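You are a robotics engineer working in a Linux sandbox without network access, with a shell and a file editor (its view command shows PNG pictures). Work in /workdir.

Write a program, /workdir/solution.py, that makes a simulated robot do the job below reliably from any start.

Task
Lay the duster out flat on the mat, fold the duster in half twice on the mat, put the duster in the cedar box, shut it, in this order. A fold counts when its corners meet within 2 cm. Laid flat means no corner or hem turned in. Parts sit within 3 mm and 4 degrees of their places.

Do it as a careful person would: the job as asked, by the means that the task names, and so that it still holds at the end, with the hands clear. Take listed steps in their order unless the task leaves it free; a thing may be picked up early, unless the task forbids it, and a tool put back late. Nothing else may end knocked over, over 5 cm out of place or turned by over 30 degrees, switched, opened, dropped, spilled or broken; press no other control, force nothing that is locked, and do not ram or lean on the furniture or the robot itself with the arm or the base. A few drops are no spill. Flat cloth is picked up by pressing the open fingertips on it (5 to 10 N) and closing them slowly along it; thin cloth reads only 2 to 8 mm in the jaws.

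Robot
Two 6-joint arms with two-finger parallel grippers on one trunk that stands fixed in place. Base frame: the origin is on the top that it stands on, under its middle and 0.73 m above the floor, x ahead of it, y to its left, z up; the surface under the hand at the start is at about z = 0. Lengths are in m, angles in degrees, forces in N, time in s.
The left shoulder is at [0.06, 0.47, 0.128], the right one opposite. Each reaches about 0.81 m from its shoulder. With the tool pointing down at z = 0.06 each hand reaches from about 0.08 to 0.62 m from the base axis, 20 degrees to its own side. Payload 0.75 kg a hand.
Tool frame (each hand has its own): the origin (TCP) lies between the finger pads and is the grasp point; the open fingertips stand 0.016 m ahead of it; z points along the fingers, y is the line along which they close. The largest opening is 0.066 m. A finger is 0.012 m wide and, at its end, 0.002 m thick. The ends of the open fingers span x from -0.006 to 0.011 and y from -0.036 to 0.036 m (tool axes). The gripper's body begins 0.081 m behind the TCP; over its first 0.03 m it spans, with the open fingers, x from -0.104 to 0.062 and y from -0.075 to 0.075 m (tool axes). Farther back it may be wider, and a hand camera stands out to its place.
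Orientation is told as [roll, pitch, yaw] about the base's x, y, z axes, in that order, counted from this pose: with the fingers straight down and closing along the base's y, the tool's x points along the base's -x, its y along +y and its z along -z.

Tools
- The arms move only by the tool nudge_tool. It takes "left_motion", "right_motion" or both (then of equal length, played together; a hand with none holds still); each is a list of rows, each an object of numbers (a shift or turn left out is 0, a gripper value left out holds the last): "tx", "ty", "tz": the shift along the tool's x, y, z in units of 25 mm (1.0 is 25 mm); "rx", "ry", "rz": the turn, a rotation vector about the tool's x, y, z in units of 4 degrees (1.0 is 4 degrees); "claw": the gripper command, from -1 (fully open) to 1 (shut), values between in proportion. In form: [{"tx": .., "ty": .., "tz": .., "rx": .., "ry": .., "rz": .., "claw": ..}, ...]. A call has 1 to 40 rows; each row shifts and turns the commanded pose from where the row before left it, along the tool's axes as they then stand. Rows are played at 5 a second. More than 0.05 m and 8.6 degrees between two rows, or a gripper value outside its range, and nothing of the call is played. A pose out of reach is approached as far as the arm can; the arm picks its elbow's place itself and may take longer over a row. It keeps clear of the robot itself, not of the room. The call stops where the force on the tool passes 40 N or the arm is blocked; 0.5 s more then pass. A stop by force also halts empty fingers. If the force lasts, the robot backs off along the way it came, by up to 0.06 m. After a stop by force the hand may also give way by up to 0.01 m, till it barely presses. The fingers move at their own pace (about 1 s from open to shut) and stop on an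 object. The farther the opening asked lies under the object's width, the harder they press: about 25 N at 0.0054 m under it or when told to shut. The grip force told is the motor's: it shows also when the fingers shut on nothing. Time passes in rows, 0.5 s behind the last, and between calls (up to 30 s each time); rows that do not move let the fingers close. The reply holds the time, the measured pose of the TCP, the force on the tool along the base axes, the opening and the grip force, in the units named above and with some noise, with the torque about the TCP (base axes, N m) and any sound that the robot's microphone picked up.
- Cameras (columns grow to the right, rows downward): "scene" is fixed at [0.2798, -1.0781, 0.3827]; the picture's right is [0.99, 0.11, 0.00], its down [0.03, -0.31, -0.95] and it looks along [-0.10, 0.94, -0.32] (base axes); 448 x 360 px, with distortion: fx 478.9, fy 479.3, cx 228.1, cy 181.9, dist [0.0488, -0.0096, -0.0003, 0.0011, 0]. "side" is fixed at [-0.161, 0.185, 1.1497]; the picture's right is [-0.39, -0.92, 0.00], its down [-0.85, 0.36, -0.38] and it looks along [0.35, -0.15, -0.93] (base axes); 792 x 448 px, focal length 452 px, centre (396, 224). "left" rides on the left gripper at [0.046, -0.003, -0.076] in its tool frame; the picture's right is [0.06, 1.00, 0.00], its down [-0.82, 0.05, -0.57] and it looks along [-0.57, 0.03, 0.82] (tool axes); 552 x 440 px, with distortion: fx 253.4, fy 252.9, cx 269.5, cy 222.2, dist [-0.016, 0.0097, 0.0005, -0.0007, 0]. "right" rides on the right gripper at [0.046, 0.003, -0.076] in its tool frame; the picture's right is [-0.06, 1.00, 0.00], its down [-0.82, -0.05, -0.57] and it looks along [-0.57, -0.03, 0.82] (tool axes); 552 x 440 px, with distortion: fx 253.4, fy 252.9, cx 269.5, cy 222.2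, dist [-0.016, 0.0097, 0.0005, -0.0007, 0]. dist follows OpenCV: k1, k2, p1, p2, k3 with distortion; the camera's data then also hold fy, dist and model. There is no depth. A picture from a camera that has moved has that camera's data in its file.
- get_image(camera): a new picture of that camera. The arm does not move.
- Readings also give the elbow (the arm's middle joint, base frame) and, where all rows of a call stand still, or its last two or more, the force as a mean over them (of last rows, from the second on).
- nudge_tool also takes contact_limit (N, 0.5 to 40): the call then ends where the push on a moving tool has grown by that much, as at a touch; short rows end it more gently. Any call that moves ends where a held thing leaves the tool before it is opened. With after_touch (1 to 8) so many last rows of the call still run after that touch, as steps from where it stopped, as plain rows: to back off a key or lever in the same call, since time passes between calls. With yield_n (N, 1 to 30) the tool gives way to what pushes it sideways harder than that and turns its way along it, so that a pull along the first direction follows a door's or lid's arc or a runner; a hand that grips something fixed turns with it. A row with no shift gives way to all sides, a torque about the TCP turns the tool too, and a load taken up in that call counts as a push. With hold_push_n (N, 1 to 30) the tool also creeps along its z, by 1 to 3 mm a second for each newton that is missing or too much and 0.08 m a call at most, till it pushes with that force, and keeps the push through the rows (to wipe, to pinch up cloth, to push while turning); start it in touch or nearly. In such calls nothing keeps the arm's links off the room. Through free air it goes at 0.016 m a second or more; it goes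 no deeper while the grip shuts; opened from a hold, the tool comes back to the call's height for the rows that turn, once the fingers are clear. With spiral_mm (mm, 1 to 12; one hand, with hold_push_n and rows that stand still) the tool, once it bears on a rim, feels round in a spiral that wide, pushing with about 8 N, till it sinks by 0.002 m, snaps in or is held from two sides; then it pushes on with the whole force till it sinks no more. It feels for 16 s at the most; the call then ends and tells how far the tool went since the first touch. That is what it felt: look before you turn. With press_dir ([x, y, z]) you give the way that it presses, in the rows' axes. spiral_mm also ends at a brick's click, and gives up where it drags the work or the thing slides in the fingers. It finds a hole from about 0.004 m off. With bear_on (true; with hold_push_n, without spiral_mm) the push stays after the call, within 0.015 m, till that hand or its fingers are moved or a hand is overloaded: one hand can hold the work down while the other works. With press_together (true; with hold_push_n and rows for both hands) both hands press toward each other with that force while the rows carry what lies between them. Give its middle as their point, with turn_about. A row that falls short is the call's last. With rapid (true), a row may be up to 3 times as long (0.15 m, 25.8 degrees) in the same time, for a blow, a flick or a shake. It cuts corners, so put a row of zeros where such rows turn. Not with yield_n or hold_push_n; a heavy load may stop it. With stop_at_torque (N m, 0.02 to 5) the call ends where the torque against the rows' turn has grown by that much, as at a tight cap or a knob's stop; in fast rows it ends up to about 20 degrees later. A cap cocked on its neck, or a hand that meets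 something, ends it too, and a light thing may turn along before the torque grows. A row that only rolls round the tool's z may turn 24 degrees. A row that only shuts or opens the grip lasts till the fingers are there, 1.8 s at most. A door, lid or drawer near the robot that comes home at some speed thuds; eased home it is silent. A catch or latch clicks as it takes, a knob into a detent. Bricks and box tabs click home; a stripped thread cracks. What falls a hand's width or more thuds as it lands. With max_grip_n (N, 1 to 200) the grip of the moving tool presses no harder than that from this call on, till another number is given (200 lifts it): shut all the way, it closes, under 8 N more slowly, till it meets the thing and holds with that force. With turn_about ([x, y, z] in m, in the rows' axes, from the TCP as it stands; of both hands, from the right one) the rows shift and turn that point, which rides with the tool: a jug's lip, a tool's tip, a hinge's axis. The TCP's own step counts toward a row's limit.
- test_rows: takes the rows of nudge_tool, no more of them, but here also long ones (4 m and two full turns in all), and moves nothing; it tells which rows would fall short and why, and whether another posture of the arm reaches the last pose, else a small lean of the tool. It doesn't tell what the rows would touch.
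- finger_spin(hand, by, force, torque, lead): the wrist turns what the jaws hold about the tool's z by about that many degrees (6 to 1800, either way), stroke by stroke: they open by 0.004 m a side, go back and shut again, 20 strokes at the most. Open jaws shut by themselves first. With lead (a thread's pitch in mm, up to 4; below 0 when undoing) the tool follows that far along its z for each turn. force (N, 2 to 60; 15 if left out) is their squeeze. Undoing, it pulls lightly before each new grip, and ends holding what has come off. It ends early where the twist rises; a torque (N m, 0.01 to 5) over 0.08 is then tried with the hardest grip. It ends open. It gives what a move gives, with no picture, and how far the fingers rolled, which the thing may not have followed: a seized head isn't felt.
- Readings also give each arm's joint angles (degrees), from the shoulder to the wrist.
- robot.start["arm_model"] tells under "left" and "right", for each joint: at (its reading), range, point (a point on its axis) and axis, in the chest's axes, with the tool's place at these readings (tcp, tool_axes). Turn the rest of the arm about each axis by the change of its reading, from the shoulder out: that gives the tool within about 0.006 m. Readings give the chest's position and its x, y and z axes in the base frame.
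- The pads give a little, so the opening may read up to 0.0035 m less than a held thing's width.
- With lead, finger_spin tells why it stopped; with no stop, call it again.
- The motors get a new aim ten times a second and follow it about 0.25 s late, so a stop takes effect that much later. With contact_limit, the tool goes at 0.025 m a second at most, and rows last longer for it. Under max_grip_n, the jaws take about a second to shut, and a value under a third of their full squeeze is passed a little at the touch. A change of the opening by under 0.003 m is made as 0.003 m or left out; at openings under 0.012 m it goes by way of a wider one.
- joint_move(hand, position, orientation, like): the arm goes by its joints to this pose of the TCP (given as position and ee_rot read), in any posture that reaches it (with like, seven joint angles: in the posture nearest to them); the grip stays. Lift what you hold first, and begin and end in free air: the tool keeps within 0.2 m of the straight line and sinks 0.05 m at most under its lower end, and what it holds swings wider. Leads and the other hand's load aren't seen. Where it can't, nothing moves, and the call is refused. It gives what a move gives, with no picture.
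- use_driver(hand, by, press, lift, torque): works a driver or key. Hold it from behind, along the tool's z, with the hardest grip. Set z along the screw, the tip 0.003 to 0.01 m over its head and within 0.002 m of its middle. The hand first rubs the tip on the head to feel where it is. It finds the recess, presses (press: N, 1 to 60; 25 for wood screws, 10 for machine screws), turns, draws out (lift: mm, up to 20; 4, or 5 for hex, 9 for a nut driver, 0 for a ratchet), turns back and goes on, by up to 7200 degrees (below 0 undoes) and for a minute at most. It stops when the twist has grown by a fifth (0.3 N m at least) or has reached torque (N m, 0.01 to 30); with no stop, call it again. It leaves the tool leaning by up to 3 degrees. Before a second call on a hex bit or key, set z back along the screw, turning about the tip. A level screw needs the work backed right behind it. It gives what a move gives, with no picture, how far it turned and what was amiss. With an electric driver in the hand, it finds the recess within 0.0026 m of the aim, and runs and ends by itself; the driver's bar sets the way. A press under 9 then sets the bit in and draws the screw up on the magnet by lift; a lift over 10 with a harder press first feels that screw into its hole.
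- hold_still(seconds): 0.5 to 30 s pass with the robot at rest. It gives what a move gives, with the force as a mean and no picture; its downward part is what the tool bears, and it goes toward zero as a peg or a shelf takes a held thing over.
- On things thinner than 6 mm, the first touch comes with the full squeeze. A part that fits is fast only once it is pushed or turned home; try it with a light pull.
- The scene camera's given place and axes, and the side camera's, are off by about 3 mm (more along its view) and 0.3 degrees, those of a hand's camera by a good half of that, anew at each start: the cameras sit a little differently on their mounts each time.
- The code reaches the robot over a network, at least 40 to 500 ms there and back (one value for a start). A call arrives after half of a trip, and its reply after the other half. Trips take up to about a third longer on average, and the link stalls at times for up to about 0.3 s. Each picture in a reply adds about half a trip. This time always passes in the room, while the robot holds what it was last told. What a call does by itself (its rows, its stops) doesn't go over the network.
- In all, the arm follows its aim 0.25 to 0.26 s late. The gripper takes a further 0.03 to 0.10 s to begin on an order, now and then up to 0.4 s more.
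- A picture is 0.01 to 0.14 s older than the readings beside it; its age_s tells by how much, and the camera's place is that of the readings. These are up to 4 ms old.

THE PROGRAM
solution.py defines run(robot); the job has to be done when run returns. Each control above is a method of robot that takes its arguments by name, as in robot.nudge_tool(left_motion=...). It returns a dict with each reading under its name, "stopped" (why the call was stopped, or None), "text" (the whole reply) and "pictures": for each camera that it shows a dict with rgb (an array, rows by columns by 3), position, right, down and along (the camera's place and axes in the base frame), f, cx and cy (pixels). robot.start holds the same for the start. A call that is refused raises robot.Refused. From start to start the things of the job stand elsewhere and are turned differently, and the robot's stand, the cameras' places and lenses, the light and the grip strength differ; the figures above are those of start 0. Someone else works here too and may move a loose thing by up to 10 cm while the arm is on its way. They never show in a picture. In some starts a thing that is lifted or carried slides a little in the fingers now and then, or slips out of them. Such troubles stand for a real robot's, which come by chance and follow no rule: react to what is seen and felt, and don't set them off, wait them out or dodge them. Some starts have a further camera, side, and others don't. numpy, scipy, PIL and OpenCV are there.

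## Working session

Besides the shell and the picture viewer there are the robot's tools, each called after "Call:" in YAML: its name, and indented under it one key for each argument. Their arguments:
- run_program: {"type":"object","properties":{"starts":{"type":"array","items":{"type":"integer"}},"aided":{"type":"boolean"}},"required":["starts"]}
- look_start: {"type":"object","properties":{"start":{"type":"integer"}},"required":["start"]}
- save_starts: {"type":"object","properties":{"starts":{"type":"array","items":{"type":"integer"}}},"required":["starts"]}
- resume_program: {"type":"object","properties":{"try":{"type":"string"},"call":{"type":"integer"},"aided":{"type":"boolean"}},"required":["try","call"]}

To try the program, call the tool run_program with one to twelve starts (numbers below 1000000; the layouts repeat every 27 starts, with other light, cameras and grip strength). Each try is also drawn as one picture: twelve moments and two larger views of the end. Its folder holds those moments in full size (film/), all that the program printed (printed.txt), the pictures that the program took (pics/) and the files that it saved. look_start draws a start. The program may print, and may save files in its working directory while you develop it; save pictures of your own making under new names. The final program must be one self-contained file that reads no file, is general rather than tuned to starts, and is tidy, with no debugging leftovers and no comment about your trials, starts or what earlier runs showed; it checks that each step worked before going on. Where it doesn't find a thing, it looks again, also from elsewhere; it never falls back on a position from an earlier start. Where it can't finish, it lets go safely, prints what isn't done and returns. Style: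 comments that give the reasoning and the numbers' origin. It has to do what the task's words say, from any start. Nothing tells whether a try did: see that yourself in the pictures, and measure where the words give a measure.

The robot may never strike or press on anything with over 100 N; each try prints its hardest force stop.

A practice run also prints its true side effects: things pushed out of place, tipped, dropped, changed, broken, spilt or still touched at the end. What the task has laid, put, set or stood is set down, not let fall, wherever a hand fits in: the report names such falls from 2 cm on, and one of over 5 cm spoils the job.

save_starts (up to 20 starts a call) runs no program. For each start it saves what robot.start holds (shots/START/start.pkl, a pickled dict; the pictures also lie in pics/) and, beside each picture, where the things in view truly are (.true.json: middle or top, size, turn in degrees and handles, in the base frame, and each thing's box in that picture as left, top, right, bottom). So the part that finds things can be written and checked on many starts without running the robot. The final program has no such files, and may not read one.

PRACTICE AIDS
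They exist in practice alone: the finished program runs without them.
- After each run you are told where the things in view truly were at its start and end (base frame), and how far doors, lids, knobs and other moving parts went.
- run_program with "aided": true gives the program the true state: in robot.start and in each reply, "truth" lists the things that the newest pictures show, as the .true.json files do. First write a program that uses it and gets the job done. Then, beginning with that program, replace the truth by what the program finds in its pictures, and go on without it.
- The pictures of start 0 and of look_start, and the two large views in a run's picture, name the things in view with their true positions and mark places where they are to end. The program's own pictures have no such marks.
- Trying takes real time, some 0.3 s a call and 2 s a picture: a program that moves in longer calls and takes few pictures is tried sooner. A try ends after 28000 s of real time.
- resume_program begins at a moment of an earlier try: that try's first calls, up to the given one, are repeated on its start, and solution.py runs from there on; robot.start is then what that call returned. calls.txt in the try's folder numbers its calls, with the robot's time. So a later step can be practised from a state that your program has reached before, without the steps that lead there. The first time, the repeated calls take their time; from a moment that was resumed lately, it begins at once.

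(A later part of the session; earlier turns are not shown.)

Call:
run_program:
  starts: [24,25,26,27,28,29,30,31,32,33,34,35]
  aided: true

```text
start 24: the program ran to its end; ended at 392 s after 224 calls; force stops 0; side effects: none; picture: runs/060_start24/film.png
truly, at the start (base frame, m): duster middle [0.316, -0.509, 0.017], its own corners [[0.38, -0.598, 0.005], [0.292, -0.585, 0.023], [0.265, -0.394, 0.001], [0.387, -0.537, 0.008]], 32% lying open; mat top [0.158, -0.131, 0.0], turned 90.0 degrees; duster box top [0.288, 0.204, 0.017], turned -180.0 degrees; cedar lid middle [0.063, 0.204, 0.027], turned -90.0 degrees; cedar box middle [0.288, 0.204, 0.035], turned -90.0 degrees; cedar box job board middle [0.183, 0.204, 0.006], turned -90.0 degrees
truly, at the end (base frame, m): duster middle [0.299, 0.207, 0.021], its own corners [[0.233, 0.146, 0.02], [0.233, 0.148, 0.019], [0.242, 0.129, 0.019], [0.263, 0.124, 0.018]], 29% lying open; mat top [0.158, -0.131, 0.0], turned 90.0 degrees; duster box top [0.288, 0.204, 0.017], turned 180.0 degrees; cedar lid middle [0.289, 0.204, 0.069], turned -90.0 degrees; cedar box middle [0.288, 0.204, 0.035], turned -90.0 degrees; cedar box job board middle [0.183, 0.204, 0.006], turned -90.0 degrees
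Done: the duster is folded twice and lies in the shut box.

start 25: the program ran to its end; ended at 547 s after 287 calls; force stops 1, the hardest at 40 N; side effects: none; picture: runs/060_start25/film.png
truly, at the start (base frame, m): duster middle [0.299, -0.437, 0.016], its own corners [[0.384, -0.487, 0.001], [0.305, -0.522, 0.006], [0.206, -0.349, 0.001], [0.382, -0.432, 0.008]], 34% lying open; mat top [0.158, -0.131, 0.0], turned 90.0 degrees; duster box top [0.288, 0.204, 0.017], turned -180.0 degrees; cedar lid middle [0.058, 0.241, 0.027], turned -81.0 degrees; cedar box middle [0.288, 0.204, 0.035], turned -90.0 degrees; cedar box job board middle [0.183, 0.204, 0.006], turned -90.0 degrees
truly, at the end (base frame, m): duster middle [0.243, -0.212, 0.008], its own corners [[0.167, -0.045, 0.001], [0.29, -0.196, 0.001], [0.263, -0.402, 0.006], [0.324, -0.185, 0.001]], 53% lying open; mat top [0.158, -0.131, 0.0], turned 90.0 degrees; duster box top [0.288, 0.204, 0.017], turned -180.0 degrees; cedar lid middle [0.058, 0.241, 0.027], turned -81.0 degrees; cedar box middle [0.288, 0.204, 0.035], turned -90.0 degrees; cedar box job board middle [0.183, 0.204, 0.006], turned -90.0 degrees
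Starting over: the fold's corners do not meet.
Gave up: the duster will not lie flat.  Not done: lay the duster out flat; fold it once; fold it again; put it in the box; shut the box.

start 26: the program ran to its end; ended at 487 s after 272 calls; force stops 0; side effects: none; picture: runs/060_start26/film.png
truly, at the start (base frame, m): duster middle [0.314, -0.468, 0.015], its own corners [[0.335, -0.584, 0.003], [0.255, -0.55, 0.001], [0.303, -0.322, 0.002], [0.37, -0.518, 0.003]], 36% lying open; mat top [0.158, -0.131, 0.0], turned 90.0 degrees; duster box top [0.288, 0.204, 0.017], turned -180.0 degrees; cedar lid middle [0.063, 0.204, 0.027], turned -90.0 degrees; cedar box middle [0.288, 0.204, 0.035], turned -90.0 degrees
truly, at the end (base frame, m): duster middle [0.252, -0.238, 0.013], its own corners [[0.305, -0.216, 0.004], [0.209, -0.066, 0.001], [0.3, -0.278, 0.002], [0.277, -0.401, 0.009]], 45% lying open; mat top [0.158, -0.131, 0.0], turned 90.0 degrees; duster box top [0.288, 0.204, 0.017], turned -180.0 degrees; cedar lid middle [0.063, 0.204, 0.027], turned -90.0 degrees; cedar box middle [0.288, 0.204, 0.035], turned -90.0 degrees; cedar box job board middle [0.183, 0.204, 0.006], turned -90.0 degrees
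Starting over: the fold's corners do not meet.
Gave up: the duster will not lie flat.  Not done: lay the duster out flat; fold it once; fold it again; put it in the box; shut the box.

start 27: the program ran to its end; ended at 527 s after 294 calls; force stops 0; side effects: none; picture: runs/060_start27/film.png
truly, at the start (base frame, m): duster middle [0.335, -0.489, 0.015], its own corners [[0.339, -0.611, 0.025], [0.289, -0.561, 0.018], [0.284, -0.347, 0.003], [0.419, -0.525, 0.023]], 36% lying open; mat top [0.158, -0.131, 0.0], turned 90.0 degrees; duster box top [0.288, 0.204, 0.017], turned -180.0 degrees; cedar lid middle [0.04, 0.225, 0.027], turned -79.0 degrees; cedar box middle [0.288, 0.204, 0.035], turned -90.0 degrees; cedar box job board middle [0.183, 0.204, 0.006], turned -90.0 degrees
truly, at the end (base frame, m): duster middle [0.206, -0.135, 0.003], its own corners [[0.072, -0.281, 0.001], [0.123, -0.055, 0.013], [0.329, 0.012, 0.007], [0.343, -0.259, 0.005]], 94% lying open; mat top [0.158, -0.131, 0.0], turned 90.0 degrees; duster box top [0.288, 0.204, 0.017], turned -180.0 degrees; cedar lid middle [0.04, 0.225, 0.027], turned -79.0 degrees; cedar box middle [0.288, 0.204, 0.035], turned -90.0 degrees; cedar box job board middle [0.183, 0.204, 0.006], turned -90.0 degrees
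Starting over: the fold's corners do not meet.
Gave up: the duster will not lie flat.  Not done: lay the duster out flat; fold it once; fold it again; put it in the box; shut the box.

start 28: the program ran to its end; ended at 569 s after 315 calls; force stops 0; side effects: none; picture: runs/060_start28/film.png
truly, at the start (base frame, m): duster middle [0.311, -0.491, 0.015], its own corners [[0.369, -0.597, 0.02], [0.292, -0.579, 0.011], [0.278, -0.372, 0.007], [0.391, -0.494, 0.021]], 30% lying open; mat top [0.158, -0.131, 0.0], turned 90.0 degrees; duster box top [0.288, 0.204, 0.017], turned -180.0 degrees; cedar lid middle [0.063, 0.204, 0.027], turned -90.0 degrees; cedar box middle [0.288, 0.204, 0.035], turned -90.0 degrees; cedar box job board middle [0.183, 0.204, 0.006], turned -90.0 degrees
truly, at the end (base frame, m): duster middle [0.273, -0.211, 0.012], its own corners [[0.265, -0.395, 0.001], [0.238, -0.192, 0.006], [0.217, -0.039, 0.001], [0.321, -0.178, 0.001]], 37% lying open; mat top [0.158, -0.131, 0.0], turned 90.0 degrees; duster box top [0.288, 0.205, 0.017], turned -180.0 degrees; cedar lid middle [0.063, 0.204, 0.027], turned -90.0 degrees; cedar box middle [0.288, 0.205, 0.035], turned -90.0 degrees; cedar box job board middle [0.183, 0.204, 0.006], turned -90.0 degrees
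Starting over: the duster came unfolded in the box.
Gave up: the duster will not lie flat.  Not done: lay the duster out flat; fold it once; fold it again; put it in the box; shut the box.

start 29: the program ran to its end; ended at 415 s after 248 calls; force stops 0; side effects: none; picture: runs/060_start29/film.png
truly, at the start (base frame, m): duster middle [0.329, -0.473, 0.015], its own corners [[0.402, -0.538, 0.001], [0.339, -0.585, 0.001], [0.266, -0.367, 0.001], [0.412, -0.475, 0.01]], 36% lying open; mat top [0.158, -0.131, 0.0], turned 90.0 degrees; duster box top [0.288, 0.204, 0.017], turned -180.0 degrees; cedar lid middle [0.063, 0.204, 0.027], turned -90.0 degrees; cedar box middle [0.288, 0.204, 0.035], turned -90.0 degrees; cedar box job board middle [0.183, 0.204, 0.006], turned -90.0 degrees
truly, at the end (base frame, m): duster middle [0.19, -0.11, 0.004], its own corners [[0.322, -0.052, 0.001], [0.075, -0.006, 0.015], [0.044, -0.212, 0.007], [0.311, -0.247, 0.001]], 75% lying open; mat top [0.158, -0.131, 0.0], turned 90.0 degrees; duster box top [0.288, 0.204, 0.017], turned -180.0 degrees; cedar lid middle [0.063, 0.204, 0.027], turned -90.0 degrees; cedar box middle [0.288, 0.204, 0.035], turned -90.0 degrees; cedar box job board middle [0.183, 0.204, 0.006], turned -90.0 degrees
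Gave up: the duster will not lie flat.  Not done: lay the duster out flat; fold it once; fold it again; put it in the box; shut the box.

start 30: the program ran to its end; ended at 453 s after 261 calls; force stops 0; side effects: none; picture: runs/060_start30/film.png
truly, at the start (base frame, m): duster middle [0.257, -0.436, 0.015], its own corners [[0.298, -0.559, 0.019], [0.223, -0.531, 0.011], [0.224, -0.326, 0.001], [0.337, -0.433, 0.005]], 37% lying open; mat top [0.158, -0.131, 0.0], turned 90.0 degrees; duster box top [0.288, 0.204, 0.017], turned -180.0 degrees; cedar lid middle [0.058, 0.235, 0.027], turned 170.0 degrees; cedar box middle [0.288, 0.204, 0.035], turned -90.0 degrees; cedar box job board middle [0.183, 0.204, 0.006], turned -90.0 degrees
truly, at the end (base frame, m): duster middle [0.209, -0.144, 0.002], its own corners [[0.082, -0.044, 0.001], [0.067, -0.267, 0.001], [0.334, -0.286, 0.001], [0.327, -0.046, 0.001]], 94% lying open; mat top [0.158, -0.131, 0.0], turned 90.0 degrees; duster box top [0.288, 0.204, 0.017], turned -180.0 degrees; cedar lid middle [0.058, 0.235, 0.027], turned 170.0 degrees; cedar box middle [0.288, 0.204, 0.035], turned -90.0 degrees; cedar box job board middle [0.183, 0.204, 0.006], turned -90.0 degrees
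Gave up: the duster will not lie flat.  Not done: lay the duster out flat; fold it once; fold it again; put it in the box; shut the box.

start 31: the program ran to its end; ended at 465 s after 254 calls; force stops 2, the hardest at 40 N; side effects: none; picture: runs/060_start31/film.png
truly, at the start (base frame, m): duster middle [0.315, -0.478, 0.016], its own corners [[0.342, -0.598, 0.016], [0.271, -0.555, 0.014], [0.281, -0.35, 0.001], [0.397, -0.494, 0.014]], 36% lying open; mat top [0.158, -0.131, 0.0], turned 90.0 degrees; duster box top [0.288, 0.204, 0.017], turned -180.0 degrees; cedar lid middle [0.063, 0.204, 0.027], turned -90.0 degrees; cedar box middle [0.288, 0.204, 0.035], turned -90.0 degrees; cedar box job board middle [0.183, 0.204, 0.006], turned -90.0 degrees
truly, at the end (base frame, m): duster middle [0.206, -0.143, 0.002], its own corners [[0.331, -0.288, 0.004], [0.066, -0.27, 0.007], [0.074, 0.002, 0.001], [0.339, -0.025, 0.023]], 99% lying open; mat top [0.158, -0.131, 0.0], turned 90.0 degrees; duster box top [0.288, 0.204, 0.017], turned -180.0 degrees; cedar lid middle [0.063, 0.204, 0.027], turned -90.0 degrees; cedar box middle [0.288, 0.204, 0.035], turned -90.0 degrees; cedar box job board middle [0.183, 0.204, 0.006], turned -90.0 degrees
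Gave up: the duster will not lie flat.  Not done: lay the duster out flat; fold it once; fold it again; put it in the box; shut the box.

start 32: the program ran to its end; ended at 674 s after 343 calls; force stops 0; side effects: none; picture: runs/060_start32/film.png
truly, at the start (base frame, m): duster middle [0.269, -0.467, 0.017], its own corners [[0.33, -0.558, 0.006], [0.255, -0.539, 0.025], [0.195, -0.348, 0.003], [0.332, -0.5, 0.007]], 30% lying open; mat top [0.158, -0.131, 0.0], turned 90.0 degrees; duster box top [0.288, 0.204, 0.017], turned -180.0 degrees; cedar lid middle [0.063, 0.204, 0.027], turned -90.0 degrees; cedar box middle [0.288, 0.204, 0.035], turned -90.0 degrees; cedar box job board middle [0.183, 0.204, 0.006], turned -90.0 degrees
truly, at the end (base frame, m): duster middle [0.29, -0.143, 0.002], its own corners [[0.163, -0.283, 0.006], [0.433, -0.268, 0.009], [0.417, 0.004, 0.003], [0.147, -0.017, 0.001]], 99% lying open; mat top [0.158, -0.131, 0.0], turned 90.0 degrees; duster box top [0.289, 0.205, 0.017], turned 180.0 degrees; cedar lid middle [0.063, 0.204, 0.027], turned -90.0 degrees; cedar box middle [0.289, 0.205, 0.035], turned -90.0 degrees; cedar box job board middle [0.183, 0.204, 0.006], turned -90.0 degrees
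Starting over: the duster came unfolded in the box.
Gave up: the duster will not lie flat.  Not done: lay the duster out flat; fold it once; fold it again; put it in the box; shut the box.

start 33: the program ran to its end; ended at 484 s after 266 calls; force stops 0; side effects: none; picture: runs/060_start33/film.png
truly, at the start (base frame, m): duster middle [0.362, -0.478, 0.016], its own corners [[0.387, -0.596, 0.019], [0.314, -0.569, 0.001], [0.321, -0.334, 0.002], [0.436, -0.509, 0.023]], 36% lying open; mat top [0.158, -0.131, 0.0], turned 90.0 degrees; duster box top [0.288, 0.204, 0.017], turned -180.0 degrees; cedar lid middle [0.063, 0.204, 0.027], turned -90.0 degrees; cedar box middle [0.288, 0.204, 0.035], turned -90.0 degrees; cedar box job board middle [0.183, 0.204, 0.006], turned -90.0 degrees
truly, at the end (base frame, m): duster middle [0.256, -0.077, 0.002], its own corners [[0.111, -0.209, 0.001], [0.127, 0.063, 0.004], [0.396, 0.054, 0.001], [0.385, -0.211, 0.001]], 100% lying open; mat top [0.158, -0.131, 0.0], turned 90.0 degrees; duster box top [0.288, 0.204, 0.017], turned -180.0 degrees; cedar lid middle [0.063, 0.204, 0.027], turned -90.0 degrees; cedar box middle [0.288, 0.204, 0.035], turned -90.0 degrees; cedar box job board middle [0.183, 0.204, 0.006], turned -90.0 degrees
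Gave up: the duster will not lie flat.  Not done: lay the duster out flat; fold it once; fold it again; put it in the box; shut the box.

start 34: the program ran to its end; ended at 514 s after 259 calls; force stops 1, the hardest at 59 N; side effects: none; picture: runs/060_start34/film.png
truly, at the start (base frame, m): duster middle [0.351, -0.476, 0.016], its own corners [[0.375, -0.588, 0.01], [0.303, -0.555, 0.001], [0.333, -0.337, 0.002], [0.419, -0.521, 0.001]], 33% lying open; mat top [0.158, -0.131, 0.0], turned 90.0 degrees; duster box top [0.288, 0.204, 0.017], turned -180.0 degrees; cedar lid middle [0.063, 0.204, 0.027], turned -90.0 degrees; cedar box middle [0.288, 0.204, 0.035], turned -90.0 degrees; cedar box job board middle [0.183, 0.204, 0.006], turned -90.0 degrees
truly, at the end (base frame, m): duster middle [0.253, -0.079, 0.002], its own corners [[0.389, -0.221, 0.001], [0.112, -0.21, 0.002], [0.118, 0.06, 0.006], [0.367, 0.022, 0.001]], 99% lying open; mat top [0.158, -0.131, 0.0], turned 90.0 degrees; duster box top [0.288, 0.204, 0.017], turned -180.0 degrees; cedar lid middle [0.063, 0.204, 0.027], turned -90.0 degrees; cedar box middle [0.288, 0.204, 0.035], turned -90.0 degrees; cedar box job board middle [0.183, 0.204, 0.006], turned -90.0 degrees
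Gave up: the duster will not lie flat.  Not done: lay the duster out flat; fold it once; fold it again; put it in the box; shut the box.

start 35: the program ran to its end; ended at 439 s after 247 calls; force stops 0; side effects: none; picture: runs/060_start35/film.png
truly, at the start (base frame, m): duster middle [0.274, -0.461, 0.017], its own corners [[0.328, -0.56, 0.017], [0.246, -0.534, 0.019], [0.228, -0.346, 0.001], [0.35, -0.488, 0.007]], 29% lying open; mat top [0.158, -0.131, 0.0], turned 90.0 degrees; duster box top [0.288, 0.204, 0.017], turned -180.0 degrees; cedar lid middle [0.063, 0.204, 0.027], turned -90.0 degrees; cedar box middle [0.288, 0.204, 0.035], turned -90.0 degrees; cedar box job board middle [0.183, 0.204, 0.006], turned -90.0 degrees
truly, at the end (base frame, m): duster middle [0.397, -0.149, 0.005], its own corners [[0.415, -0.338, 0.007], [0.267, -0.138, 0.003], [0.451, 0.038, 0.009], [0.294, -0.163, 0.001]], 50% lying open; mat top [0.158, -0.131, 0.0], turned 90.0 degrees; duster box top [0.288, 0.204, 0.017], turned -180.0 degrees; cedar lid middle [0.063, 0.204, 0.027], turned -90.0 degrees; cedar box middle [0.288, 0.204, 0.035], turned -90.0 degrees; cedar box job board middle [0.183, 0.204, 0.006], turned -90.0 degrees
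Gave up: the duster will not lie flat.  Not done: lay the duster out flat; fold it once; fold it again; put it in the box; shut the box.
```

```bash
cd /workdir; ls; wc -l src/*; ls runs | tail -20; cat exp.py
```

```text
__pycache__
build.py
cal.py
calfit.py
cornv.py
crop.py
dev.py
devh.py
exp.py
lag.py
last.sh
mont.py
off.py
offrig.py
old_devh.py
old_devh2.py
outv.py
pics
pinv.py
prof.sh
rep.sh
runs
scv.py
sheet.py
shots
show.sh
solution.py
src
start0
t1.py
t2.py
tmp
topv.py
   95 src/10_base.py
  283 src/20_arm.py
   85 src/30_view.py
  172 src/40_mat.py
  158 src/50_cloth.py
  123 src/55_box.py
  176 src/58_scout.py
  226 src/60_hands.py
  107 src/70_flat.py
   97 src/75_fold.py
   60 src/80_lid.py
  254 src/90_job.py
 1836 total
052_start19
053_start19
054_start19
055_start19
056_start19
057_start19
058_start19
059_start19
060_start24
060_start25
060_start26
060_start27
060_start28
060_start29
060_start30
060_start31
060_start32
060_start33
060_start34
060_start35
MOST_LAYS=9; MOST_ROUNDS=2
def _folded(q,l,w): return np.abs(q.sides-[l,w,l,w]).max()<0.025 and q.stray<0.02
Quad.is_folded=_folded
```

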